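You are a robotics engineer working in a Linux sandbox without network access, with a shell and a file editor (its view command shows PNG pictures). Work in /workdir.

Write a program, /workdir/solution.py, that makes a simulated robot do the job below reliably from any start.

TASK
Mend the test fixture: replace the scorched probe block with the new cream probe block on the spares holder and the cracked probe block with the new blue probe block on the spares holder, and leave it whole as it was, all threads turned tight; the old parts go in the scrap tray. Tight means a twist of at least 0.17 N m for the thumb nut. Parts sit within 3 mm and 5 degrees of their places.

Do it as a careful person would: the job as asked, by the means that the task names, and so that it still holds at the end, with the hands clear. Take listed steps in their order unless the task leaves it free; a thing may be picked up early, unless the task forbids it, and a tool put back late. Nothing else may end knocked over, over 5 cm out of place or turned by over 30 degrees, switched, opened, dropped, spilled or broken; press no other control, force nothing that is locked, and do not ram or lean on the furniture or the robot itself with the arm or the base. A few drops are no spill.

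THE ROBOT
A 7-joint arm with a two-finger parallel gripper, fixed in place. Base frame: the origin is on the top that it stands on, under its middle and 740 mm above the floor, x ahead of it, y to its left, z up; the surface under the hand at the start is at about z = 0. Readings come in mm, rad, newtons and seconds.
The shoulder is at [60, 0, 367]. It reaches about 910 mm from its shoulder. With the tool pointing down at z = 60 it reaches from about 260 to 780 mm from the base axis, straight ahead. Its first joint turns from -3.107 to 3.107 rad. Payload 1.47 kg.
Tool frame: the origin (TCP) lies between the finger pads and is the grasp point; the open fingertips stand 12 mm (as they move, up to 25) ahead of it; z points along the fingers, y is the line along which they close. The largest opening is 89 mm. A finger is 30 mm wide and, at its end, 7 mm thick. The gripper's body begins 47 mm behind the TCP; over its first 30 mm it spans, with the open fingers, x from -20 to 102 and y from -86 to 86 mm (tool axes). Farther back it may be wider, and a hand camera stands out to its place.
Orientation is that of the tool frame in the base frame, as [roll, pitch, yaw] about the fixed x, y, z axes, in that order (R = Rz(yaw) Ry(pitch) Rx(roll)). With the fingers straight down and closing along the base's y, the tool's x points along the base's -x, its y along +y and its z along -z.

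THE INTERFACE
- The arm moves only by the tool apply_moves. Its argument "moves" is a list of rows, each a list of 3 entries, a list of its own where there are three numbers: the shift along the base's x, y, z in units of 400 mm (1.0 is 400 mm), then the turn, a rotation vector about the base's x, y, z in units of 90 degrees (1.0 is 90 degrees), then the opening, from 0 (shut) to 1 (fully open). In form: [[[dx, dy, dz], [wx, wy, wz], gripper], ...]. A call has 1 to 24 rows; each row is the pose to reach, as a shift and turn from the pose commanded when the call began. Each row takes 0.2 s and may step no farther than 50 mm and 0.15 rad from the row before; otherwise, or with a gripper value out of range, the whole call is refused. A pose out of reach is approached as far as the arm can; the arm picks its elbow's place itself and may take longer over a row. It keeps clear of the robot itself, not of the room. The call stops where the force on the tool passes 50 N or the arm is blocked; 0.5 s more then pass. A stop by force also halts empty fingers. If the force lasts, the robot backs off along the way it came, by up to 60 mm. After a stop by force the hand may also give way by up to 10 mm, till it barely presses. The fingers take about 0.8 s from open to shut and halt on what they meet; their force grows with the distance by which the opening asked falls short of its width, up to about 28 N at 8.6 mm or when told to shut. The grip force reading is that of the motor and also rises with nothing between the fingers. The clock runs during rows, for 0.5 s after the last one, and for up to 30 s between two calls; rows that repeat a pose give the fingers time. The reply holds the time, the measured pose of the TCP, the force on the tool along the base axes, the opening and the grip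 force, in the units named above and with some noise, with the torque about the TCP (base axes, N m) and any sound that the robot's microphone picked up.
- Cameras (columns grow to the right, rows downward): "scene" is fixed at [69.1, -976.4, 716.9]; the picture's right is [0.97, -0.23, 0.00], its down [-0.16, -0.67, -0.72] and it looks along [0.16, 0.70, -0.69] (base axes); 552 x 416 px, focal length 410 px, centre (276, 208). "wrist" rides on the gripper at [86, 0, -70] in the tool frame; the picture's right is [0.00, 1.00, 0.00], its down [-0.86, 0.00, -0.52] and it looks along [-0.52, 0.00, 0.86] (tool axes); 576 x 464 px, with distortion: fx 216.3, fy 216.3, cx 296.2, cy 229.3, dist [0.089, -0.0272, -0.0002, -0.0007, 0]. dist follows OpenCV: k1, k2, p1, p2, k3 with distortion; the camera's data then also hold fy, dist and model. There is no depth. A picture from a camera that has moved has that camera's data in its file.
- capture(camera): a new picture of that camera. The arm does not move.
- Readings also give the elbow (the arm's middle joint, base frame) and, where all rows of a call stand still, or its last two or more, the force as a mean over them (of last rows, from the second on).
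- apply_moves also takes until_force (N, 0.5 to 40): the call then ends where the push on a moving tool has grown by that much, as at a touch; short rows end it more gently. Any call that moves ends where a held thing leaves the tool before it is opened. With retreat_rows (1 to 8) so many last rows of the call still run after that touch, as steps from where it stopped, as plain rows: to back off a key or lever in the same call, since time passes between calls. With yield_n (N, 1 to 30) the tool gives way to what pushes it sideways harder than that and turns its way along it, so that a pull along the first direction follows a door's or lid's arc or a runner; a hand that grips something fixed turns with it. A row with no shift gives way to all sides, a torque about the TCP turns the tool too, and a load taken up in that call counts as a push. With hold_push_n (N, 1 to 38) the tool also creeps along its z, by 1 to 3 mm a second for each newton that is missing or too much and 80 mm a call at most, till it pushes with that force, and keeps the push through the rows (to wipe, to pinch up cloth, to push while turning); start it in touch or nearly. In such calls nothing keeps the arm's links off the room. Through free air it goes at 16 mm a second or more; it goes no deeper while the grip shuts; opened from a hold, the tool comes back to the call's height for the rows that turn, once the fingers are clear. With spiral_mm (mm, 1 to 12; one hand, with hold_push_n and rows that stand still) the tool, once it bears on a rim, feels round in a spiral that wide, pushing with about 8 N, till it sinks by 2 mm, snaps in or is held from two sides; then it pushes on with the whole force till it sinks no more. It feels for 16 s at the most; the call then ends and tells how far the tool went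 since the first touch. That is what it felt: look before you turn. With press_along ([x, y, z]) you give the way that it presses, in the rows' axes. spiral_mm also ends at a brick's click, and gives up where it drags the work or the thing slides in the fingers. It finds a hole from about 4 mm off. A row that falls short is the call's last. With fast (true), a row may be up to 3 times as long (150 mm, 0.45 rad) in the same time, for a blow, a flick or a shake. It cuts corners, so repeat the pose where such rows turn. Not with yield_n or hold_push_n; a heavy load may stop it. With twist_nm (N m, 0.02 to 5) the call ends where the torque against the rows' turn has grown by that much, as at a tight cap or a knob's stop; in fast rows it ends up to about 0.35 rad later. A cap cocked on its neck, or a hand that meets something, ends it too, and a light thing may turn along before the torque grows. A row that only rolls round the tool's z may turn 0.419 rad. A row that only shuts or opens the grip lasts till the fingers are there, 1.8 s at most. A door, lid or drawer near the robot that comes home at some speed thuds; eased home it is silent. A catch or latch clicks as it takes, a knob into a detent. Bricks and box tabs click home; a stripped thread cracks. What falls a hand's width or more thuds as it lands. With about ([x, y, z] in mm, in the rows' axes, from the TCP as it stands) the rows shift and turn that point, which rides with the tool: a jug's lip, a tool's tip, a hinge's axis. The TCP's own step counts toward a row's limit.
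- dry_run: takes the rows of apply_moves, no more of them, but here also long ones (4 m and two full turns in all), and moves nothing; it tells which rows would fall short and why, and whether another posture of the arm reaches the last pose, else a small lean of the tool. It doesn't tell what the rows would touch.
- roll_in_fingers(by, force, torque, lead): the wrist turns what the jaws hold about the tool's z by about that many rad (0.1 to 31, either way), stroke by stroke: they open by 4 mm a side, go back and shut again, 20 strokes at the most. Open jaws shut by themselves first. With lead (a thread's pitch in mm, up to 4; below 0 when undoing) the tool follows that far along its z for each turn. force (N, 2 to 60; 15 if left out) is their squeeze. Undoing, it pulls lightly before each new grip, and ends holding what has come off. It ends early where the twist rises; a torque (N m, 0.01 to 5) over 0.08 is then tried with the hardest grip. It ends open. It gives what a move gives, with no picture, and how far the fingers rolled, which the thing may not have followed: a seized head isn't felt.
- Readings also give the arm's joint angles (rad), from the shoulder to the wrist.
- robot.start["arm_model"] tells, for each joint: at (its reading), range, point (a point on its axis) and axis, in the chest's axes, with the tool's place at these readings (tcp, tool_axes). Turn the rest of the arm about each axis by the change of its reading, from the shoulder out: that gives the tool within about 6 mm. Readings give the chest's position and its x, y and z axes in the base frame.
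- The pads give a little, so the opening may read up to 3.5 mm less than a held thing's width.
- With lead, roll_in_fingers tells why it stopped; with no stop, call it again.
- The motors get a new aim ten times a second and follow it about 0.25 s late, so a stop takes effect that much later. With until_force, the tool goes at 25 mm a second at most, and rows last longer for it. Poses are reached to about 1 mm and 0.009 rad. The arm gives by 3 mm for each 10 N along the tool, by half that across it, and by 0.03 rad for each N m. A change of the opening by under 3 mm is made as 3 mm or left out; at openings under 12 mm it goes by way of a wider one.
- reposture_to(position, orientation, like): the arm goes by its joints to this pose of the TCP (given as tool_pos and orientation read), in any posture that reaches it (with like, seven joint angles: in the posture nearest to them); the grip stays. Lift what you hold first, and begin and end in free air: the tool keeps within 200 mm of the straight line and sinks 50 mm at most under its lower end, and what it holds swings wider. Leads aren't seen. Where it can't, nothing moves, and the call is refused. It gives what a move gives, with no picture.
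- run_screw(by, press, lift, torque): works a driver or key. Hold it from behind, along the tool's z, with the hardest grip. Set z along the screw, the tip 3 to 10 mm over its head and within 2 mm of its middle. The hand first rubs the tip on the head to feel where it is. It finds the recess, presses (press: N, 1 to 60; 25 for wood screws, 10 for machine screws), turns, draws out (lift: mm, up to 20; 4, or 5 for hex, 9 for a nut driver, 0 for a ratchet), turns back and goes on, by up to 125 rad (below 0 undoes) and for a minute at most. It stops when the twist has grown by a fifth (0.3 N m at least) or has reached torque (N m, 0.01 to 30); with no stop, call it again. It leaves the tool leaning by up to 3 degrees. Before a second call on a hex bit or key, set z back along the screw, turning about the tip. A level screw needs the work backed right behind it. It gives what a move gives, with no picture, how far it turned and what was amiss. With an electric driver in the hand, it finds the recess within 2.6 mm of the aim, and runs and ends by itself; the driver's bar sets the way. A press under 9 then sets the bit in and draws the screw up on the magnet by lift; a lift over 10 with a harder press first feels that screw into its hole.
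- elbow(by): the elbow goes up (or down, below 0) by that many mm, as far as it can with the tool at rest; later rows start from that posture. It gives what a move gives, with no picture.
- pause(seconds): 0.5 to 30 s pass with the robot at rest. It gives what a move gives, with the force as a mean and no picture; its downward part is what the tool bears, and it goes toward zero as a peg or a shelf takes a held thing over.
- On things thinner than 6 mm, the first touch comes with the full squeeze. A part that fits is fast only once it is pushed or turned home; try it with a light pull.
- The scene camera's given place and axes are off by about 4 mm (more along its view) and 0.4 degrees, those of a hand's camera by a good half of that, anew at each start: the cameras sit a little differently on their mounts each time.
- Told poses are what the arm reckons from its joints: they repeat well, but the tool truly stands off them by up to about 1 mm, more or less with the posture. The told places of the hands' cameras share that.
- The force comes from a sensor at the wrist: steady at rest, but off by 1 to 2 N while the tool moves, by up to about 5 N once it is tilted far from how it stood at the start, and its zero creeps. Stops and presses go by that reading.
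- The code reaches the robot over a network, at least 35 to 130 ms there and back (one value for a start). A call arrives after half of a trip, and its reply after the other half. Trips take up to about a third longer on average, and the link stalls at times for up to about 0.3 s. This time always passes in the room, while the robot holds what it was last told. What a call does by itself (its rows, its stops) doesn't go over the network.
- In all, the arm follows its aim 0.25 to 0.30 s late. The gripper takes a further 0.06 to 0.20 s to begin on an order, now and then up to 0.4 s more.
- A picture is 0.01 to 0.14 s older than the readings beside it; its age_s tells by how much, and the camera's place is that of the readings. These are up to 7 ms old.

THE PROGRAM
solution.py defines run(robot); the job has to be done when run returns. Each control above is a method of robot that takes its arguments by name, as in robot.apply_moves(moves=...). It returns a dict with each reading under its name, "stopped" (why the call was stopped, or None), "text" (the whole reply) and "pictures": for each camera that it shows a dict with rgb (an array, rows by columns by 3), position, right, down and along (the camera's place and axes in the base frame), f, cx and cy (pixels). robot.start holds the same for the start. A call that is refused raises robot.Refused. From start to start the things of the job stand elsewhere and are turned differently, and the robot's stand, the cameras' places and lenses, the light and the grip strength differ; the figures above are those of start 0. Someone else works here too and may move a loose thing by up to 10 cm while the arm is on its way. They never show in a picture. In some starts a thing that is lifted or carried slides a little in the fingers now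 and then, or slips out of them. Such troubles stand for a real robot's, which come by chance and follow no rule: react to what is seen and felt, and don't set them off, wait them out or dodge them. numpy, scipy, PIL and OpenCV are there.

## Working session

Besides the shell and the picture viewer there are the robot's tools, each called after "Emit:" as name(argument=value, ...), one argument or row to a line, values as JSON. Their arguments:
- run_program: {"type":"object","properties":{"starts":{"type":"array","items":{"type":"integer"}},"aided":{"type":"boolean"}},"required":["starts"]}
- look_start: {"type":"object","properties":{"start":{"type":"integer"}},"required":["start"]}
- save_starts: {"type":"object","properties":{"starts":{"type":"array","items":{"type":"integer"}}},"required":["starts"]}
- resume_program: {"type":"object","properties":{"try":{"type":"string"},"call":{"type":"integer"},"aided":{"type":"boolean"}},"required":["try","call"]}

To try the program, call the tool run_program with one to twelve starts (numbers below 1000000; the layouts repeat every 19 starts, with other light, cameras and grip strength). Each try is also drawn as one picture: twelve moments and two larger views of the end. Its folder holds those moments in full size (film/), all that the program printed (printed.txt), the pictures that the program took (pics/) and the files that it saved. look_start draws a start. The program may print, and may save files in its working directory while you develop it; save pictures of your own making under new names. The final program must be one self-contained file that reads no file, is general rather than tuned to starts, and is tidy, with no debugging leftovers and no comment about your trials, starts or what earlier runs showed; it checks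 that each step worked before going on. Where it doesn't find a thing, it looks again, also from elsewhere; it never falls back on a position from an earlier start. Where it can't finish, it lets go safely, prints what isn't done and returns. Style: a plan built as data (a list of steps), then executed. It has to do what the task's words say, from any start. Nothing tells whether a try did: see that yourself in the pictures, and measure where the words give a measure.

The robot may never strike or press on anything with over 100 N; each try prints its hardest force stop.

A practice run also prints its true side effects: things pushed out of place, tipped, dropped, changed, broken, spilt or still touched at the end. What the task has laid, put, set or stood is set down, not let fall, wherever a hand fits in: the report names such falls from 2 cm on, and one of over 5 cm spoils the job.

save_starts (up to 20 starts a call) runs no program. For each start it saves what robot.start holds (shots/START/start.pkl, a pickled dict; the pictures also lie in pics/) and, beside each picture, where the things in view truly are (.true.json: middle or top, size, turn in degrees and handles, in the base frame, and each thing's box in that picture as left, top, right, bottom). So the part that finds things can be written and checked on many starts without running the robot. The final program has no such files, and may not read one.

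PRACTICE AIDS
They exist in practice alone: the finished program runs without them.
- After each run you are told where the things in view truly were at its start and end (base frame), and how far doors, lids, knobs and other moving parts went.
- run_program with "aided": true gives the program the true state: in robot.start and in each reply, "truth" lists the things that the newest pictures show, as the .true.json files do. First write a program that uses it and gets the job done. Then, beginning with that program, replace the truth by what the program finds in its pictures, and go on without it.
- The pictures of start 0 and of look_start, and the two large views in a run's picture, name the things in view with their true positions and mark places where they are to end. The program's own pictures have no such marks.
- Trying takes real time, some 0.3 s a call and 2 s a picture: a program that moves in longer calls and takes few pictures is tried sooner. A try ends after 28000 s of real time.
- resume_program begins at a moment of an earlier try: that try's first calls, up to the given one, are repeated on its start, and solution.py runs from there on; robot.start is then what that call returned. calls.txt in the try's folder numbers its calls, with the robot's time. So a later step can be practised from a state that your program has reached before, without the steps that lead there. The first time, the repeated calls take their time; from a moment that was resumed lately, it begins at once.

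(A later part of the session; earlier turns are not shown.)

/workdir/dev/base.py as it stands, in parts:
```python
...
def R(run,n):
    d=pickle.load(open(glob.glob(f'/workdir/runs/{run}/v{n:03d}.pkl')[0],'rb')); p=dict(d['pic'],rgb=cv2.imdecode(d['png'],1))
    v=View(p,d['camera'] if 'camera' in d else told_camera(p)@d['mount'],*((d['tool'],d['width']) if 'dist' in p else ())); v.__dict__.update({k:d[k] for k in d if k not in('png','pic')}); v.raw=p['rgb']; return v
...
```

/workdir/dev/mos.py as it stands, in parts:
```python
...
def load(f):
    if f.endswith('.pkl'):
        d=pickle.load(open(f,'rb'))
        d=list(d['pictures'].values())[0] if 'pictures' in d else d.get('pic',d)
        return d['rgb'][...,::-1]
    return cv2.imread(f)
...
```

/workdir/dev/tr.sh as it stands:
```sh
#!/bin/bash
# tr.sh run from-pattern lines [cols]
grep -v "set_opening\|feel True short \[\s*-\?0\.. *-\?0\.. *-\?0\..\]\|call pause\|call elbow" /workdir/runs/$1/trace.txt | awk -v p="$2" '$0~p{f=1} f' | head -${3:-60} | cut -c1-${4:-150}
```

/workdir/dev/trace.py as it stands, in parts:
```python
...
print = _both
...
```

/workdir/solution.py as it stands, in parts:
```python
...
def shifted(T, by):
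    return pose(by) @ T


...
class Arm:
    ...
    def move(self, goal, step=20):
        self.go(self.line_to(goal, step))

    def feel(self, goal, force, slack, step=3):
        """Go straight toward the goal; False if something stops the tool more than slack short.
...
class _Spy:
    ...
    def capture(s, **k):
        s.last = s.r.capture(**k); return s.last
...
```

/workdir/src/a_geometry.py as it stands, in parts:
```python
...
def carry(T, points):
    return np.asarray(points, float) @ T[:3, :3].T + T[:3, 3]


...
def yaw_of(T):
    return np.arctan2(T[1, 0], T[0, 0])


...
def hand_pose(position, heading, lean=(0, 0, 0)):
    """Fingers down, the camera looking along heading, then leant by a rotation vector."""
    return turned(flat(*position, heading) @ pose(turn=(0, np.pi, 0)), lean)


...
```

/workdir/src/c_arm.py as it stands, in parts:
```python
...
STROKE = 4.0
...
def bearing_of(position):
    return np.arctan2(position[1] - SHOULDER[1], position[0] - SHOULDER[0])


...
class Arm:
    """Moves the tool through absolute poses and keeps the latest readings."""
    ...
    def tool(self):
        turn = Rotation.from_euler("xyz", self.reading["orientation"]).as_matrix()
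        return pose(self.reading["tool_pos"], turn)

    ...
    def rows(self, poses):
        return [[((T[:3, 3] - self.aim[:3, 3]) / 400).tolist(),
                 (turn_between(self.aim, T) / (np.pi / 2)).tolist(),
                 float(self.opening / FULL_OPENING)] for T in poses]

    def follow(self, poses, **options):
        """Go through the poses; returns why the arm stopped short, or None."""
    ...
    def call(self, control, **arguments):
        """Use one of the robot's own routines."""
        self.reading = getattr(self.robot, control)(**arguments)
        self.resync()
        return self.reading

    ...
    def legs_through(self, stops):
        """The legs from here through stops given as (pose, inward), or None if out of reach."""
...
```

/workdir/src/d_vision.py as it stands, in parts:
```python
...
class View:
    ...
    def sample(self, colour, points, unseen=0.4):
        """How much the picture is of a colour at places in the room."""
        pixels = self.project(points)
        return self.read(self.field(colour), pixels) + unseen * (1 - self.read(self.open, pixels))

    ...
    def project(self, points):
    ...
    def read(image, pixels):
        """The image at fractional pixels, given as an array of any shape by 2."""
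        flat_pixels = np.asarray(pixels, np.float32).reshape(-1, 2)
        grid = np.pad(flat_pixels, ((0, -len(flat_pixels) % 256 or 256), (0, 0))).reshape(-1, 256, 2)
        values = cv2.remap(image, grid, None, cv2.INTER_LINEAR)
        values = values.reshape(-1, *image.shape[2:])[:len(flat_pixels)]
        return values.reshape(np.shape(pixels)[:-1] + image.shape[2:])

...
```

Emit:
run_program(
  starts=[0,1,18],
  aided=true,
)

```text
start 0: the program ran to its end; ended at 1263 s after 424 calls; force stops 0; side effects: none; picture: runs/018_start0/film.png
truly, at the start (base frame, mm): cream probe block middle [260.0, -290.0, 51.0], turned -90.0 degrees; cream probe block middle [142.0, -433.0, 17.0], turned -29.0 degrees; blue probe block middle [280.0, 44.0, 17.0], turned 102.0 degrees; blue probe block middle [260.0, -410.0, 51.0], turned -90.0 degrees; guide plate middle [260.0, -350.0, 60.0], turned -90.0 degrees; thumb nut middle [260.0, -238.0, 72.0], turned -90.0 degrees; thumb nut middle [260.0, -462.0, 72.0], turned -90.0 degrees; scorched probe block middle [260.0, -330.0, 51.0], turned -90.0 degrees; cracked probe block middle [260.0, -370.0, 51.0], turned -90.0 degrees; scrap top [260.0, -620.0, 4.0], turned -90.0 degrees; leaflet middle [464.0, -285.0, 133.0], turned -76.0 degrees; spares holder middle [260.0, -85.0, 6.0], turned -90.0 degrees
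truly, at the end (base frame, mm): cream probe block middle [260.0, -290.0, 51.0], turned -90.0 degrees; cream probe block middle [260.0, -330.0, 51.0], turned -90.0 degrees; blue probe block middle [260.0, -370.0, 51.0], turned -90.0 degrees; blue probe block middle [260.0, -410.0, 51.0], turned -90.0 degrees; guide plate middle [260.0, -351.0, 60.0], turned -90.0 degrees; thumb nut middle [260.0, -238.0, 72.0], turned -121.0 degrees; thumb nut middle [260.0, -462.0, 72.0], turned -115.0 degrees; scorched probe block middle [261.0, -647.0, 21.0], turned -92.0 degrees; cracked probe block middle [261.0, -598.0, 21.0], turned -90.0 degrees; scrap top [260.0, -620.0, 4.0], turned -90.0 degrees; leaflet middle [464.0, -285.0, 133.0], turned -76.0 degrees; spares holder middle [260.0, -85.0, 6.0], turned -90.0 degrees; scrap tray middle [260.0, -620.0, 18.0], turned -90.0 degrees
Trouble (lay the first thumb nut aside): the part is not where it was expected
The fixture is mended.
clock 1262.7 pictures 84

start 1: the program ran to its end; ended at 1679 s after 802 calls; force stops 0; side effects: none; picture: runs/018_start1/film.png
truly, at the start (base frame, mm): cream probe block middle [190.0, 440.0, 51.0], turned 90.0 degrees; cream probe block middle [140.0, 310.0, 19.0], turned 86.0 degrees; blue probe block middle [293.0, 183.0, 17.0], turned 172.0 degrees; blue probe block middle [190.0, 560.0, 51.0], turned 90.0 degrees; guide plate middle [190.0, 500.0, 60.0], turned 90.0 degrees; thumb nut middle [190.0, 388.0, 72.0], turned 90.0 degrees; thumb nut middle [190.0, 612.0, 72.0], turned 90.0 degrees; scorched probe block middle [190.0, 480.0, 51.0], turned 90.0 degrees; cracked probe block middle [190.0, 520.0, 51.0], turned 90.0 degrees; scrap top [190.0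, 770.0, 4.0], turned 90.0 degrees; leaflet middle [-87.0, 514.0, 133.0], turned 84.0 degrees; spares holder middle [155.0, 231.0, 6.0], turned 103.0 degrees
truly, at the end (base frame, mm): cream probe block middle [190.0, 440.0, 51.0], turned 90.0 degrees; cream probe block middle [190.0, 480.0, 51.0], turned 90.0 degrees; blue probe block middle [190.0, 520.0, 51.0], turned 90.0 degrees; blue probe block middle [190.0, 560.0, 51.0], turned 90.0 degrees; guide plate middle [190.0, 501.0, 60.0], turned 90.0 degrees; thumb nut middle [190.0, 388.0, 72.0], turned 51.0 degrees; thumb nut middle [190.0, 612.0, 72.0], turned 120.0 degrees; scorched probe block middle [191.0, 747.0, 21.0], turned 89.0 degrees; cracked probe block middle [190.0, 796.0, 21.0], turned 90.0 degrees; scrap top [190.0, 770.0, 4.0], turned 90.0 degrees; scrap tray middle [190.0, 770.0, 18.0], turned 90.0 degrees; spares holder middle [155.0, 231.0, 6.0], turned 103.0 degrees; leaflet middle [-87.0, 514.0, 133.0], turned 84.0 degrees
Trouble (screw the second thumb nut tight): a move did not arrive: it ended elsewhere
Trouble (screw the second thumb nut tight): the part is nowhere to be seen
Trouble (screw the second thumb nut tight): the part is nowhere to be seen
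Trouble (screw the second thumb nut tight): the part is nowhere to be seen
Trouble (screw the second thumb nut tight): the part is nowhere to be seen
Trouble (screw the second thumb nut tight): the part is nowhere to be seen
Trouble (screw the second thumb nut tight): the part is nowhere to be seen
Trouble (screw the second thumb nut tight): the part is nowhere to be seen
Trouble (screw the second thumb nut tight): the part is nowhere to be seen
Trouble (screw the second thumb nut tight): the part is nowhere to be seen
Trouble (screw the second thumb nut tight): the part is nowhere to be seen
The fixture is mended.
clock 1679.2 pictures 270

start 18: the program ran to its end; ended at 1436 s after 480 calls; force stops 0; side effects: none; picture: runs/018_start18/film.png
truly, at the start (base frame, mm): cream probe block middle [310.0, -440.0, 51.0], turned -90.0 degrees; cream probe block middle [361.0, -265.0, 11.0], turned 61.0 degrees; blue probe block middle [425.0, -147.0, 17.0], turned -110.0 degrees; blue probe block middle [310.0, -560.0, 51.0], turned -90.0 degrees; guide plate middle [310.0, -500.0, 60.0], turned -90.0 degrees; thumb nut middle [310.0, -388.0, 72.0], turned -90.0 degrees; thumb nut middle [310.0, -612.0, 72.0], turned -90.0 degrees; scorched probe block middle [310.0, -480.0, 51.0], turned -90.0 degrees; cracked probe block middle [310.0, -520.0, 51.0], turned -90.0 degrees; scrap top [310.0, -770.0, 4.0], turned -90.0 degrees; spares holder middle [284.0, -246.0, 6.0], turned -80.0 degrees
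truly, at the end (base frame, mm): cream probe block middle [310.0, -440.0, 51.0], turned -90.0 degrees; cream probe block middle [310.0, -480.0, 51.0], turned -90.0 degrees; blue probe block middle [310.0, -520.0, 51.0], turned -90.0 degrees; blue probe block middle [310.0, -560.0, 51.0], turned -90.0 degrees; guide plate middle [310.0, -500.0, 60.0], turned -90.0 degrees; thumb nut middle [310.0, -388.0, 72.0], turned -109.0 degrees; thumb nut middle [310.0, -612.0, 72.0], turned -124.0 degrees; scorched probe block middle [310.0, -746.0, 21.0], turned -90.0 degrees; cracked probe block middle [311.0, -797.0, 21.0], turned -90.0 degrees; scrap top [310.0, -770.0, 4.0], turned -90.0 degrees; spares holder middle [284.0, -246.0, 6.0], turned -80.0 degrees; leaflet middle [559.0, -451.0, 133.0], turned -100.0 degrees; scrap tray middle [310.0, -770.0, 18.0], turned -90.0 degrees
Trouble (put the guide plate back): the part is not where it was expected
The fixture is mended.
clock 1436.1 pictures 101
```

```bash
cd /workdir; dev/tr.sh 018_start1 "Done: put the guide plate back" 90 230
```

```text
[723 p67] Done: put the guide plate back
[723 p67] route stops 0 w 24 grasp [ 0.   0.  18.8] to [-111.8   -0.3   74. ] yaw -89.9 tilt 0.0 
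[727 p68] confirm [-109.7 -125.9   10. ] yaw -89.9 tilt 0.0 d [ 0.1 -0.3 -0. ] share 0.93
[734 p69] refit_held d [ 0.1 -0.   0.1] [-0. -0.  0.] share 0.89 kept 0.89 at [-109.8 -125.9   36. ] yaw -89.9 tilt 0.0 
[734 p69] route stops 0 w 24 grasp [ 0.2  0.3 18.6] to [-111.8   -0.3   74. ] yaw -89.9 tilt 0.0 
[738 p70] refit_held d [0. 0. 0.] [-0. -0.  0.] share 0.88 kept 0.88 at [-111.6   -0.1   92.1] yaw -89.9 tilt 0.0 
[758 p70] follow {'hold_push_n': 5, 'spiral_mm': 4} it ended elsewhere at [-111.1   -0.7   98.6] yaw -29.9 tilt 179.6 w 23.7 
[774 p70] call roll_in_fingers 4.0 z 95.5 w 35.7 j [1.37, 0.297, -0.108, 2.47, 0.087, 0.379, 1.939] None {'fingers rolled': 3.997} 
[790 p70] call roll_in_fingers 4.0 z 95.2 w 35.7 j [1.258, 0.295, -0.01, 2.47, 0.014, 0.375, 1.991] None {'fingers rolled': 3.997} 
[807 p70] call roll_in_fingers 4.0 z 94.8 w 35.1 j [1.223, 0.297, 0.021, 2.471, -0.009, 0.372, 2.002] None {'fingers rolled': 3.997} 
[824 p70] call roll_in_fingers 4.0 z 93.9 w 34.5 j [1.21, 0.298, 0.035, 2.473, -0.021, 0.367, 2.018] None {'fingers rolled': 3.997} 
[841 p70] call roll_in_fingers 4.0 z 93.1 w 33.9 j [1.197, 0.302, 0.044, 2.468, -0.033, 0.372, 2.026] None {'fingers rolled': 3.997} 
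[858 p70] call roll_in_fingers 4.0 z 92.9 w 34.5 j [1.189, 0.304, 0.052, 2.468, -0.045, 0.374, 2.032] None {'fingers rolled': 3.997} 
[874 p70] call roll_in_fingers 4.0 z 92.5 w 34.5 j [1.182, 0.305, 0.059, 2.468, -0.042, 0.37, 2.03] None {'fingers rolled': 3.997} 
[892 p70] call roll_in_fingers 4.0 z 91.5 w 34.8 j [1.187, 0.307, 0.056, 2.468, -0.049, 0.368, 2.037] None {'fingers rolled': 3.997} 
[908 p70] call roll_in_fingers 4.0 z 91.0 w 35.1 j [1.189, 0.309, 0.052, 2.468, -0.052, 0.367, 2.04] None {'fingers rolled': 3.997} 
[932 p70] call roll_in_fingers 4.0 z 90.4 w 36.0 j [0.766, 0.351, 0.433, 2.449, -0.382, 0.403, 0.276] the twist at the wrist rose to the torque asked for {'fingers rolled': 2.548} 
[948 p70] call roll_in_fingers 4.0 z 90.6 w 36.0 j [0.44, 0.438, 0.728, 2.429, -0.672, 0.468, -1.114] the twist at the wrist rose to the torque asked for {'fingers rolled': 0.367} 
[950 p71] confirm [-111.9   -0.3   73.3] yaw -89.9 tilt 0.0 d [-0.  -0.  -0.7] share 0.88
[950 p71] Done: screw the first thumb nut tight
[950 p71] route stops 0 w 24 grasp [ 0.   0.  18.8] to [112.1   0.2  74. ] yaw -89.9 tilt 0.0 
[955 p72] confirm [  56.  -125.5   10. ] yaw -122.1 tilt 0.0 d [0.1 0.2 0. ] share 0.95
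[963 p73] refit_held d [-0.1 -0.  -0. ] [-0.  0. -0.] share 0.94 kept 0.94 at [  55.3 -125.3   35.7] yaw -122.3 tilt 0.0 
[963 p73] route stops 0 w 24 grasp [ 0.   0.6 19.2] to [112.1   0.2  74. ] yaw -89.9 tilt 0.0 
[967 p74] refit_held d [-0.  -0.  -0.1] [-0. -0.  0.] share 0.97 kept 0.97 at [112.5   0.3  92.3] yaw -89.8 tilt 0.1 
[987 p74] follow {'hold_push_n': 5, 'spiral_mm': 4} it ended elsewhere at [113.1   0.7  99.5] yaw 0.3 tilt 179.5 w 22.5 
[992 p74] follow {} it ended elsewhere at [112.8   8.1  96.8] yaw 103.2 tilt 179.7 w 34.5 
[992 p74] Trouble (screw the second thumb nut tight): a move did not arrive: it ended elsewhere
[1031 p91] Trouble (screw the second thumb nut tight): the part is nowhere to be seen
[1064 p108] Trouble (screw the second thumb nut tight): the part is nowhere to be seen
[1100 p125] Trouble (screw the second thumb nut tight): the part is nowhere to be seen
[1131 p142] Trouble (screw the second thumb nut tight): the part is nowhere to be seen
[1156 p150] call reposture_to  z 309.9 w 88.8 j [1.417, -0.51, 0.033, 2.569, 0.017, 1.079, -0.361] None {} 
[1168 p159] Trouble (screw the second thumb nut tight): the part is nowhere to be seen
[1203 p176] Trouble (screw the second thumb nut tight): the part is nowhere to be seen
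[1220 p178] call reposture_to  z 134.2 w 88.8 j [1.408, 0.84, -0.028, 1.372, 0.026, 0.93, -0.949] None {} 
[1271 p199] Trouble (screw the second thumb nut tight): the part is nowhere to be seen
[1291 p204] call reposture_to  z 309.6 w 88.8 j [0.784, -0.318, 0.016, 2.416, 0.007, 1.042, -0.997] None {} 
[1338 p223] Trouble (screw the second thumb nut tight): the part is nowhere to be seen
[1344 p223] call reposture_to  z 155.6 w 88.8 j [1.372, 0.745, 0.003, 1.471, -0.003, 0.932, 2.196] None {} 
[1354 p224] call reposture_to  z 155.8 w 88.8 j [1.33, 0.62, 0.009, 1.688, -0.009, 0.834, -0.457] None {} 
[1384 p241] Trouble (screw the second thumb nut tight): the part is nowhere to be seen
[1418 p250] call reposture_to  z 310.0 w 88.8 j [1.524, -0.417, 0.052, 2.498, 0.03, 1.058, 1.33] None {} 
[1433 p259] Trouble (screw the second thumb nut tight): the part is nowhere to be seen
[1444 p261] result red n2 s10 [112.    0.5  79.9] yaw -58.6 tilt 0.6 share 0.92 lead 0.39 (4.7s)
[1444 p261] route stops 0 w 24 grasp [ 0.   0.  22.3] to [112.    0.5  79.9] yaw -89.9 tilt 0.0 
[1456 p262] confirm [112.    0.7  79.9] yaw -83.3 tilt 0.0 d [-0.2 -0.1 -0. ] share 0.95
[1472 p262] call roll_in_fingers 4.0 z 101.9 w 34.5 j [1.567, 0.833, -0.262, 1.52, 0.267, 0.82, 1.845] None {'fingers rolled': 3.997} 
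[1489 p262] call roll_in_fingers 4.0 z 100.8 w 34.5 j [1.48, 0.82, -0.152, 1.524, 0.157, 0.805, 1.906] None {'fingers rolled': 3.997} 
[1506 p262] call roll_in_fingers 4.0 z 100.4 w 34.5 j [1.457, 0.822, -0.124, 1.52, 0.131, 0.806, 1.918] None {'fingers rolled': 3.997} 
[1522 p262] call roll_in_fingers 4.0 z 100.1 w 34.5 j [1.445, 0.819, -0.108, 1.525, 0.113, 0.801, 1.936] None {'fingers rolled': 3.997} 
[1539 p262] call roll_in_fingers 4.0 z 99.8 w 34.5 j [1.435, 0.817, -0.094, 1.529, 0.106, 0.796, 1.939] None {'fingers rolled': 3.997} 
[1556 p262] call roll_in_fingers 4.0 z 99.5 w 34.5 j [1.431, 0.82, -0.089, 1.524, 0.093, 0.801, 1.943] None {'fingers rolled': 3.997} 
[1572 p262] call roll_in_fingers 4.0 z 98.7 w 34.5 j [1.429, 0.822, -0.086, 1.524, 0.089, 0.798, 1.946] None {'fingers rolled': 3.997} 
[1589 p262] call roll_in_fingers 4.0 z 97.8 w 34.5 j [1.426, 0.819, -0.082, 1.531, 0.091, 0.787, 1.946] None {'fingers rolled': 3.997} 
[1606 p262] call roll_in_fingers 4.0 z 97.4 w 34.5 j [1.422, 0.822, -0.079, 1.525, 0.086, 0.794, 1.941] None {'fingers rolled': 3.997} 
[1630 p262] call roll_in_fingers 4.0 z 97.1 w 34.5 j [1.161, 0.841, 0.253, 1.518, -0.251, 0.812, 0.466] the twist at the wrist rose to the torque asked for {'fingers rolled': 2.985} 
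[1646 p262] call roll_in_fingers 4.0 z 97.1 w 34.5 j [0.876, 0.956, 0.648, 1.489, -0.667, 0.922, -1.543] the twist at the wrist rose to the torque asked for {'fingers rolled': 0.017} 
[1648 p263] confirm [112.1   0.2  73.6] yaw -89.9 tilt 0.0 d [ 0.  -0.  -0.4] share 0.87
[1648 p263] Done: screw the second thumb nut tight
[1648 p264] find_tray [270.1   0.5  -0. ] yaw 0.8 tilt 0.0 
[1661 p265] call reposture_to  z 168.1 w 88.8 j [1.311, 0.782, 0.033, 1.611, 0.096, 0.202, -2.033] None {} 
[1663 p266] find_tray [270.6   1.3  -0. ] yaw -0.1 tilt 0.0 
[1663 p266] confirm [247.4  -0.3  15. ] yaw -0.6 tilt 0.0 d [-0.2 -0.   0. ] share 0.89
[1663 p266] confirm [295.8   0.5  15. ] yaw -0.1 tilt 0.0 d [ 0.4 -0.2 -0. ] share 0.89
[1663 p266] Done: check that the scorched block lies in the tray
[1663 p267] find_tray [270.    0.4  -0. ] yaw 0.6 tilt 0.0 
[1675 p269] find_tray [270.    1.4  -0. ] yaw -0.1 tilt 0.0 
[1675 p269] confirm [247.6  -0.1  15. ] yaw -0.4 tilt 0.0 d [-0.1  0.1  0. ] share 0.92
[1675 p269] confirm [296.1   0.5  15. ] yaw -0.2 tilt 0.0 d [-0.   0.3  0. ] share 0.91
[1675 p269] Done: check that the cracked block lies in the tray
[1679 p270] Done: take the hand away
[1679 p270] The fixture is mended.
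```

```bash
cd /workdir; grep -n -B6 -A4 " 99[12]\.[0-9]" runs/018_start1/calls.txt | cut -c1-330 | head -30; ls runs/018_start1 | grep -v "^v" 
```

```text
344-344 966.7 s apply_moves
345-345 966.7 s capture
346-346 967.8 s apply_moves
347-347 969.0 s apply_moves
348-348 986.8 s apply_moves
349-349 988.8 s apply_moves
350:350 992.5 s apply_moves
351-351 994.0 s pause
352-352 995.8 s apply_moves
353-353 997.4 s pause
354-354 998.6 s elbow
calls.txt
film
film.png
pics
printed.txt
solution.py
trace.txt
```

```bash
cd /workdir; cat > dev/t20.py <<'EOF'
exec(open('/workdir/dev/base.py').read())
for n in (72,73,74,75,76):
    v=R('018_start1',n); print(n, v.joints, v.tool[:3,3], np.degrees(yaw_of(v.tool)))
import os
for run in sorted(os.listdir('/workdir/runs')):
    if run[:3] not in ('014','015','018'): continue
    fr=[]
    for f in sorted(glob.glob(f'/workdir/runs/{run}/v0[3-6]*.pkl')):
        v=R(run,int(f[-7:-4]))
        if 'plate' not in v.parts or v.held==['plate']: continue
        T=v.parts['plate'][0]
        if T[2,3]>10: continue
        P=carry(T,[(x,y,4) for x in range(-120,121,4) for y in (-21,-19,19,21)])
        o=v.read(v.open,v.project(P))>0.99
        if o.sum()>100: fr.append([(v.sample(c,P[o],0)>0.6).mean() for c in ('cream','scorched','pale')])
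    if fr: print(run,len(fr),np.median(fr,0),np.max(fr,0))
EOF
python dev/t20.py
```

```text
72 [0.894, 0.88, 0.297, 1.578, -0.342, 0.735, 0.286] [316.  555.7  63.7] 60.676230504354166
73 [0.906, 0.897, 0.281, 1.571, -0.333, 0.723, 0.33] [315.8 555.6  54.9] 57.69684996967389
74 [1.035, 0.855, 0.426, 1.503, -0.421, 0.876, 0.031] [190.  613.2 111.4] 90.1262611740785
75 [1.037, 0.866, 0.379, 1.414, -0.353, 0.93, -1.868] [223.8 620.4 125.8] -166.78801416258264
76 [1.374, 0.663, -0.009, 1.709, 0.014, 0.77, 0.08] [178.8 579.3 126.2] 73.22400621771918
014_start0 11 [0. 0. 1.] [0. 0. 1.]
014_start3 16 [0. 0. 1.] [0.   0.02 1.  ]
015_start0 13 [0. 0. 1.] [0. 0. 1.]
015_start1 7 [0. 0. 1.] [0. 0. 1.]
015_start18 23 [0. 0. 1.] [0. 0. 1.]
015_start3 10 [0. 0. 1.] [0.01 0.05 1.  ]
018_start0 9 [0. 0. 1.] [0. 0. 1.]
018_start1 12 [0. 0. 1.] [0. 0. 1.]
018_start18 11 [0. 0. 1.] [0.  0.1 1. ]
```

```bash
cd /workdir; tail -32 runs/017_start0/solution.py; cat runs/017_start0/printed.txt | cut -c1-250 | head
```

```text
    def legs_through(self, stops):
        """The legs from here through stops given as (pose, inward), or None if out of reach."""
        legs, start, roll = [], self.aim, self.reading["joint angles"][6]
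        for stop, inward in stops:
            leg, roll = self.sweep(start, stop, roll, inward)
            start = stop
            if leg is None:
                return None
            legs.append(leg)
        return legs

    def raise_elbow(self):
        bearing = bearing_of(self.aim[:3, 3])
        aside = (np.array(self.reading["elbow"][:2]) - SHOULDER) @ (-np.sin(bearing), np.cos(bearing))
        if abs(aside) > 70:
            self.call("elbow", by=200)


def run(robot):
    np.set_printoptions(suppress=True, precision=2, linewidth=200)
    robot.start.setdefault("arm_model", dict(at=[0]*7, range=[[0,0]]*7, axis=[[0,0,1]]*7, point=[[0,0,0]]*7, tcp=[0,0,0], tool_axes=np.eye(3)))
    arm = Arm(robot)
    def show(t):
        r = arm.reading; print(t, r['clock'], r['tool_pos'], r['gripper_width'], np.array(r['joint angles']), r['contact_force'], r.get('fingers rolled'), r.get("joints allow a turn about the tool's z of"), (r['stopped'] or '')[:60])
    show('start'); axis = arm.aim.copy()
    for k in range(11):
        turn = 2.0 - arm.reading['joint angles'][6]; n = int(abs(turn)/0.35)+1
        arm.follow([arm.aim @ pose(turn=(0,0,turn*(i+1)/n)) for i in range(n)]); 
        if k < 2: show('back')
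        stop = arm.roll(-4.0, 0.6, -1.0); show('roll')
        if 'come off' in stop: break
start 100.7 [259.6, -238.5, 92.6] 34.4 [-1.97  0.19  0.96  2.79 -0.57  0.29  0.63] [-0.1, 0.2, -0.1] None [2.618, -4.189] 
back 102.2 [260.0, -238.7, 92.7] 33.9 [-1.68  0.13  0.72  2.8  -0.33  0.26  1.82] [0.4, -0.7, -0.1] None [1.396, -5.585] 
roll 113.7 [260.1, -238.0, 94.2] 35.6 [-2.31  0.41  1.23  2.73 -1.    0.47 -1.69] [-0.4, -0.1, 0.3] -3.997 None 
back 116.5 [260.0, -238.2, 94.0] 35.6 [-1.52  0.11  0.59  2.81 -0.24  0.26  1.46] [-0.2, -0.5, 0.2] None [1.745, -5.236] 
roll 128.1 [260.2, -238.0, 94.7] 35.6 [-2.13  0.25  1.1   2.77 -0.71  0.35 -2.21] [-0.3, -0.6, 0.3] -3.997 None 
roll 142.9 [260.0, -238.5, 95.1] 35.6 [-1.8   0.13  0.83  2.8  -0.38  0.27 -2.24] [0.0, -0.1, -0.2] -3.997 None 
roll 157.7 [260.0, -237.6, 95.7] 34.4 [-1.38  0.09  0.47  2.81 -0.17  0.25 -2.15] [-0.6, 0.1, 0.1] -3.997 None 
roll 172.3 [260.0, -237.9, 96.0] 35.6 [-1.13  0.08  0.24  2.81 -0.07  0.25 -2.07] [0.0, -0.1, 0.3] -3.997 None 
roll 186.9 [259.8, -238.4, 96.2] 36.1 [-0.97  0.07  0.09  2.81 -0.03  0.25 -2.03] [-0.4, 0.0, 0.3] -3.997 None 
roll 202.3 [260.1, -238.1, 97.1] 35.6 [-0.85  0.07 -0.02  2.82  0.    0.25 -2.03] [-0.1, 0.1, 0.1] -3.997 None 
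```

```bash
cd /workdir; cat src/a_geometry.py src/b_parts.py src/c_arm.py > solution.py; python - <<'EOF' >> /workdir/solution.py
import pickle,json,numpy as np
s=pickle.load(open('/workdir/shots/1/start.pkl','rb'))
print('MODEL =',json.loads(json.dumps(s['arm_model'],default=lambda x:np.asarray(x).tolist())))
EOF
cat >> solution.py <<'EOF'
def run(robot):
    np.set_printoptions(suppress=True, precision=2, linewidth=200)
    robot.start.setdefault("arm_model", MODEL)
    arm = Arm(robot); arm.opening=34
    def show(t):
        r = arm.reading; print(t, r['clock'], r['tool_pos'], round(np.degrees(yaw_of(arm.tool))), r['gripper_width'], np.array(r['joint angles']), r['contact_force'], r['moment'], (r['stopped'] or '')[:60])
    show('start'); place=(190,612.1,99.5)
    start = hand_pose(place, bearing_of(place) - np.pi + STROKE / 2)
    legs = arm.legs_through([(start, 0)])
    print(len(legs[0]), [round(np.degrees(yaw_of(T))) for T in legs[0]])
    print(robot.dry_run(moves=arm.rows(legs[0]))['text'][:600])
    print(arm.follow(legs[0]+legs[0][-1:])); show('back'); print(arm.reading['text'][:700])
    for k in range(3): arm.call('pause',seconds=0.5); show('pause')
    robot.capture(camera='wrist'); robot.capture(camera='scene')
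EOF
```

```text
(no output)
```

Emit:
resume_program(
  try="018_start1",
  call=349,
  aided=true,
)

```text
start 1: the program ran to its end; ended at 996 s after 7 calls; force stops 0; side effects: none; picture: runs/019_start1/film.png
truly, at the start (base frame, mm): cream probe block middle [190.0, 440.0, 51.0], turned 90.0 degrees; cream probe block middle [140.0, 310.0, 19.0], turned 86.0 degrees; blue probe block middle [293.0, 183.0, 17.0], turned 172.0 degrees; blue probe block middle [190.0, 560.0, 51.0], turned 90.0 degrees; guide plate middle [190.0, 500.0, 60.0], turned 90.0 degrees; thumb nut middle [190.0, 388.0, 72.0], turned 90.0 degrees; thumb nut middle [190.0, 612.0, 72.0], turned 90.0 degrees; scorched probe block middle [190.0, 480.0, 51.0], turned 90.0 degrees; cracked probe block middle [190.0, 520.0, 51.0], turned 90.0 degrees; scrap top [190.0, 770.0, 4.0], turned 90.0 degrees; leaflet middle [-87.0, 514.0, 133.0], turned 84.0 degrees; spares holder middle [155.0, 231.0, 6.0], turned 103.0 degrees
truly, at the end (base frame, mm): cream probe block middle [190.0, 440.0, 51.0], turned 90.0 degrees; cream probe block middle [190.0, 480.0, 51.0], turned 90.0 degrees; blue probe block middle [190.0, 520.0, 51.0], turned 90.0 degrees; blue probe block middle [190.0, 560.0, 51.0], turned 90.0 degrees; guide plate middle [190.0, 501.0, 60.0], turned 90.0 degrees; thumb nut middle [190.0, 388.0, 72.0], turned 51.0 degrees; thumb nut middle [190.0, 612.0, 78.0], turned 171.0 degrees; scorched probe block middle [191.0, 747.0, 21.0], turned 89.0 degrees; cracked probe block middle [190.0, 796.0, 21.0], turned 90.0 degrees; scrap top [190.0, 770.0, 4.0], turned 90.0 degrees; scrap tray middle [190.0, 770.0, 18.0], turned 90.0 degrees; leaflet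 middle [-87.0, 514.0, 133.0], turned 84.0 degrees; torch middle [420.0, 880.0, 22.0], turned 77.0 degrees; spares holder middle [155.0, 231.0, 6.0], turned 103.0 degrees
start 988.8 [189.8, 613.1, 99.5] 90 34.5 [ 1.05  0.88  0.41  1.49 -0.43  0.87  0.03] [-0.7, -0.2, 0.5] [0.04, -0.1, -0.01] 
14 [97, 105, 112, 119, 127, 134, 141, 149, 156, 163, 171, 178, -175, -167]
every row is in reach
it ended elsewhere
back 992.5 [182.1, 612.8, 96.9] -167 34.5 [ 0.85  0.99  0.71  1.48 -0.73  0.96 -1.59] [-0.5, -0.4, 0.4] [0.07, -0.08, -0.02] 
clock: 992.5
tool_pos: [182.1, 612.8, 96.9]
orientation: [-3.136, 0.0, -2.913]
contact_force: [-0.5, -0.4, 0.4]
moment: [0.07, -0.08, -0.02]
gripper_width: 34.5
grasp_force: 0.1
joint angles: [0.852, 0.988, 0.712, 1.478, -0.731, 0.96, -1.595]
elbow: [210.1, 223.0, 495.1]
joints allow a turn about the tool's z of: [5.411, -1.571]
chest position: [0.0, 0.0, 367.0]
chest axes: [[1.0, 0.0, 0.0], [0.0, 1.0, 0.0], [0.0, 0.0, 1.0]]
pause 993.6 [182.2, 612.8, 97.1] -167 34.5 [ 0.85  0.99  0.71  1.48 -0.73  0.96 -1.59] [-0.6, -0.3, 0.5] [0.05, -0.09, -0.01] 
pause 994.7 [182.2, 612.8, 97.0] -167 34.5 [ 0.85  0.99  0.71  1.48 -0.73  0.96 -1.59] [-0.7, -0.3, 0.4] [0.04, -0.11, -0.01] 
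pause 995.7 [182.2, 612.8, 97.0] -167 34.5 [ 0.85  0.99  0.71  1.48 -0.73  0.96 -1.59] [-0.4, -0.4, 0.7] [0.06, -0.07, -0.01]
```

```bash
cd /workdir; python - <<'EOF'
s=open('solution.py').read(); i=s.index("    print(len(legs[0])")
s=s[:i]+'''    arm.reading=robot.apply_moves(moves=arm.rows(legs[0]+legs[0][-1:])); show('back')
    def raw(rows,t): arm.reading=robot.apply_moves(moves=[[[x/400 for x in r[:3]],[0,0,r[3]/(np.pi/2)],34/88.8] for r in rows]); show(t)
    raw([(0,0,0,0)]*3,'zero')
    raw([(0,0,1,0)]*3,'up1')
    raw([(0,0,5,0)]*3,'up5')
    raw([(0,0,10*k,0) for k in (1,2,3,3)],'up30')
    for rep in range(3):
        raw([(0,0,0,-0.13*k) for k in range(1,15)]+[(0,0,0,-0.13*14)],'fwd')
        raw([(0,0,0,0.13*k) for k in range(1,15)]+[(0,0,0,0.13*14)],'back')
'''
open('solution.py','w').write(s)
EOF
```

```text
(no output)
```

Emit:
resume_program(
  try="018_start1",
  call=349,
  aided=true,
)

```text
start 1: the program ran to its end; ended at 1019 s after 11 calls; force stops 0; side effects: none; picture: runs/020_start1/film.png
truly, at the start (base frame, mm): cream probe block middle [190.0, 440.0, 51.0], turned 90.0 degrees; cream probe block middle [140.0, 310.0, 19.0], turned 86.0 degrees; blue probe block middle [293.0, 183.0, 17.0], turned 172.0 degrees; blue probe block middle [190.0, 560.0, 51.0], turned 90.0 degrees; guide plate middle [190.0, 500.0, 60.0], turned 90.0 degrees; thumb nut middle [190.0, 388.0, 72.0], turned 90.0 degrees; thumb nut middle [190.0, 612.0, 72.0], turned 90.0 degrees; scorched probe block middle [190.0, 480.0, 51.0], turned 90.0 degrees; cracked probe block middle [190.0, 520.0, 51.0], turned 90.0 degrees; scrap top [190.0, 770.0, 4.0], turned 90.0 degrees; leaflet middle [-87.0, 514.0, 133.0], turned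 84.0 degrees; spares holder middle [155.0, 231.0, 6.0], turned 103.0 degrees
truly, at the end (base frame, mm): cream probe block middle [190.0, 440.0, 51.0], turned 90.0 degrees; cream probe block middle [190.0, 480.0, 51.0], turned 90.0 degrees; blue probe block middle [190.0, 520.0, 51.0], turned 90.0 degrees; blue probe block middle [190.0, 560.0, 51.0], turned 90.0 degrees; guide plate middle [190.0, 501.0, 60.0], turned 90.0 degrees; thumb nut middle [190.0, 388.0, 72.0], turned 51.0 degrees; thumb nut middle [190.0, 612.0, 78.0], turned 151.0 degrees; scorched probe block middle [191.0, 747.0, 21.0], turned 89.0 degrees; cracked probe block middle [190.0, 796.0, 21.0], turned 90.0 degrees; scrap top [190.0, 770.0, 4.0], turned 90.0 degrees; scrap tray middle [190.0, 770.0, 18.0], turned 90.0 degrees; leaflet middle [-87.0, 514.0, 133.0], turned 84.0 degrees; torch middle [420.0, 880.0, 22.0], turned 77.0 degrees; spares holder middle [155.0, 231.0, 6.0], turned 103.0 degrees
start 988.8 [189.8, 613.1, 99.5] 90 34.5 [ 1.05  0.88  0.41  1.49 -0.43  0.87  0.03] [-0.7, -0.2, 0.5] [0.04, -0.1, -0.01] 
back 992.4 [181.9, 613.2, 97.3] -167 34.5 [ 0.85  0.99  0.71  1.47 -0.73  0.96 -1.6 ] [-0.6, -0.3, 0.6] [0.05, -0.08, -0.01] 
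zero 993.6 [181.7, 613.1, 96.9] -167 34.5 [ 0.85  0.99  0.71  1.47 -0.73  0.96 -1.6 ] [-0.5, -0.4, 0.4] [0.06, -0.07, -0.01] 
up1 994.8 [181.8, 613.0, 97.8] -167 34.5 [ 0.85  0.99  0.71  1.47 -0.73  0.97 -1.6 ] [-0.5, -0.1, 0.7] [0.02, -0.07, -0.01] 
up5 996.0 [181.7, 612.8, 102.7] -167 34.5 [ 0.85  0.98  0.72  1.48 -0.72  0.97 -1.6 ] [-0.7, -0.2, 0.4] [0.03, -0.11, -0.01] 
up30 997.4 [181.9, 613.0, 133.4] -167 34.5 [ 0.84  0.93  0.74  1.48 -0.69  1.02 -1.61] [-0.6, -0.3, 0.4] [0.05, -0.1, 0.0] 
fwd 1001.0 [181.7, 613.2, 133.1] 89 34.5 [ 1.04  0.81  0.43  1.51 -0.38  0.9   0.04] [-0.7, 0.1, 0.7] [-0.02, -0.1, -0.01] 
back 1004.6 [181.8, 612.7, 132.5] -167 34.5 [ 0.83  0.93  0.76  1.48 -0.71  1.02 -1.61] [-0.7, -0.2, 0.4] [0.04, -0.1, -0.01] 
fwd 1008.2 [181.9, 613.3, 133.5] 89 34.5 [ 1.03  0.81  0.44  1.51 -0.39  0.91  0.04] [-0.3, -0.3, 0.5] [0.05, -0.05, -0.01] 
back 1011.8 [182.3, 612.7, 132.3] -167 34.5 [ 0.83  0.92  0.74  1.49 -0.69  1.01 -1.62] [-0.4, -0.1, 0.6] [0.02, -0.05, -0.01] 
fwd 1015.6 [182.8, 613.2, 133.1] 89 34.5 [ 1.02  0.81  0.45  1.51 -0.4   0.91  0.05] [-0.7, 0.0, 0.5] [0.0, -0.11, -0.01] 
back 1019.2 [182.6, 612.9, 133.1] -167 34.5 [ 0.83  0.93  0.75  1.48 -0.7   1.02 -1.62] [-0.3, -0.1, 0.5] [0.01, -0.05, -0.01]
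```

```bash
cd /workdir; python - <<'EOF'
s=open('solution.py').read(); i=s.index("    show('start')")
s=s[:i].replace('arm.opening=34','arm.opening=14')+'''    show('start'); top=arm.aim.copy()
    for dx,dy in [(0,0),(1,0),(-1,0),(0,1),(0,-1),(-1,-1),(1.7,0),(-1.7,0),(0,1.7),(0,-1.7),(2.5,0),(-2.5,0),(0,2.5),(0,-2.5),(0,0)]:
        T=shifted(top,(dx,dy,-3)); arm.move(T,step=4)
        r=arm.feel(shifted(T,(0,0,-13)),4,0.5,step=2)
        print((dx,dy),r,arm.tool[:3,3]-top[:3,3],arm.reading['contact_force'],arm.width)
        arm.move(shifted(arm.aim,(0,0,T[2,3]-arm.aim[2,3])),step=4)
'''
open('solution.py','w').write(s)
EOF
```

```text
(no output)
```

Emit:
resume_program(
  try="018_start1",
  call=346,
  aided=true,
)

```text
start 1: the program crashed; ended at 995 s after 20 calls; force stops 0; side effects: tf nut1 is still touched; picture: runs/021_start1/film.png
truly, at the start (base frame, mm): cream probe block middle [190.0, 440.0, 51.0], turned 90.0 degrees; cream probe block middle [140.0, 310.0, 19.0], turned 86.0 degrees; blue probe block middle [293.0, 183.0, 17.0], turned 172.0 degrees; blue probe block middle [190.0, 560.0, 51.0], turned 90.0 degrees; guide plate middle [190.0, 500.0, 60.0], turned 90.0 degrees; thumb nut middle [190.0, 388.0, 72.0], turned 90.0 degrees; thumb nut middle [190.0, 612.0, 72.0], turned 90.0 degrees; scorched probe block middle [190.0, 480.0, 51.0], turned 90.0 degrees; cracked probe block middle [190.0, 520.0, 51.0], turned 90.0 degrees; scrap top [190.0, 770.0, 4.0], turned 90.0 degrees; leaflet middle [-87.0, 514.0, 133.0], turned 84.0 degrees; spares holder middle [155.0, 231.0, 6.0], turned 103.0 degrees
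truly, at the end (base frame, mm): cream probe block middle [190.0, 440.0, 51.0], turned 90.0 degrees; cream probe block middle [190.0, 480.0, 51.0], turned 90.0 degrees; blue probe block middle [190.0, 520.0, 51.0], turned 90.0 degrees; blue probe block middle [190.0, 560.0, 51.0], turned 90.0 degrees; guide plate middle [190.0, 501.0, 60.0], turned 90.0 degrees; thumb nut middle [190.0, 388.0, 72.0], turned 51.0 degrees; thumb nut middle [190.0, 612.0, 78.0], turned 113.0 degrees; scorched probe block middle [191.0, 747.0, 21.0], turned 89.0 degrees; cracked probe block middle [190.0, 796.0, 21.0], turned 90.0 degrees; scrap top [190.0, 770.0, 4.0], turned 90.0 degrees; scrap tray middle [190.0, 770.0, 18.0], turned 90.0 degrees; leaflet middle [-87.0, 514.0, 133.0], turned 84.0 degrees; torch middle [420.0, 880.0, 22.0], turned 77.0 degrees; spares holder middle [155.0, 231.0, 6.0], turned 103.0 degrees
start 967.8 [190.0, 613.2, 111.5] 90 22.8 [ 1.03  0.85  0.43  1.5  -0.42  0.88  0.03] [-0.5, -0.2, 0.0] [0.03, -0.07, -0.01] 
(0, 0) False [  0.   -0.6 -12. ] [-0.8, 0.2, 0.5] 22.5
(1, 0) False [  0.3  -0.5 -11.8] [-1.6, -0.9, 1.4] 22.5
(-1, 0) False [  0.1  -0.6 -11.9] [0.3, -0.4, 0.8] 22.5
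(0, 1) False [-0.3  0.6 -7.3] [-0.7, -0.9, 1.3] 22.5
(0, -1) False [  0.1  -0.5 -11.8] [-0.2, 0.2, 0.8] 22.5
Traceback (most recent call last):
  File "solution.py", line 530, in run
    arm.move(shifted(arm.aim,(0,0,T[2,3]-arm.aim[2,3])),step=4)
    ~~~~~~~~^^^^^^^^^^^^^^^^^^^^^^^^^^^^^^^^^^^^^^^^^^^^^^^^^^^
  File "solution.py", line 430, in move
    self.go(self.line_to(goal, step))
    ~~~~~~~^^^^^^^^^^^^^^^^^^^^^^^^^^
  File "solution.py", line 427, in go
    raise Trouble(f"a move did not arrive: {stop}")
<run_path>.Trouble: a move did not arrive: it ended elsewhere
```

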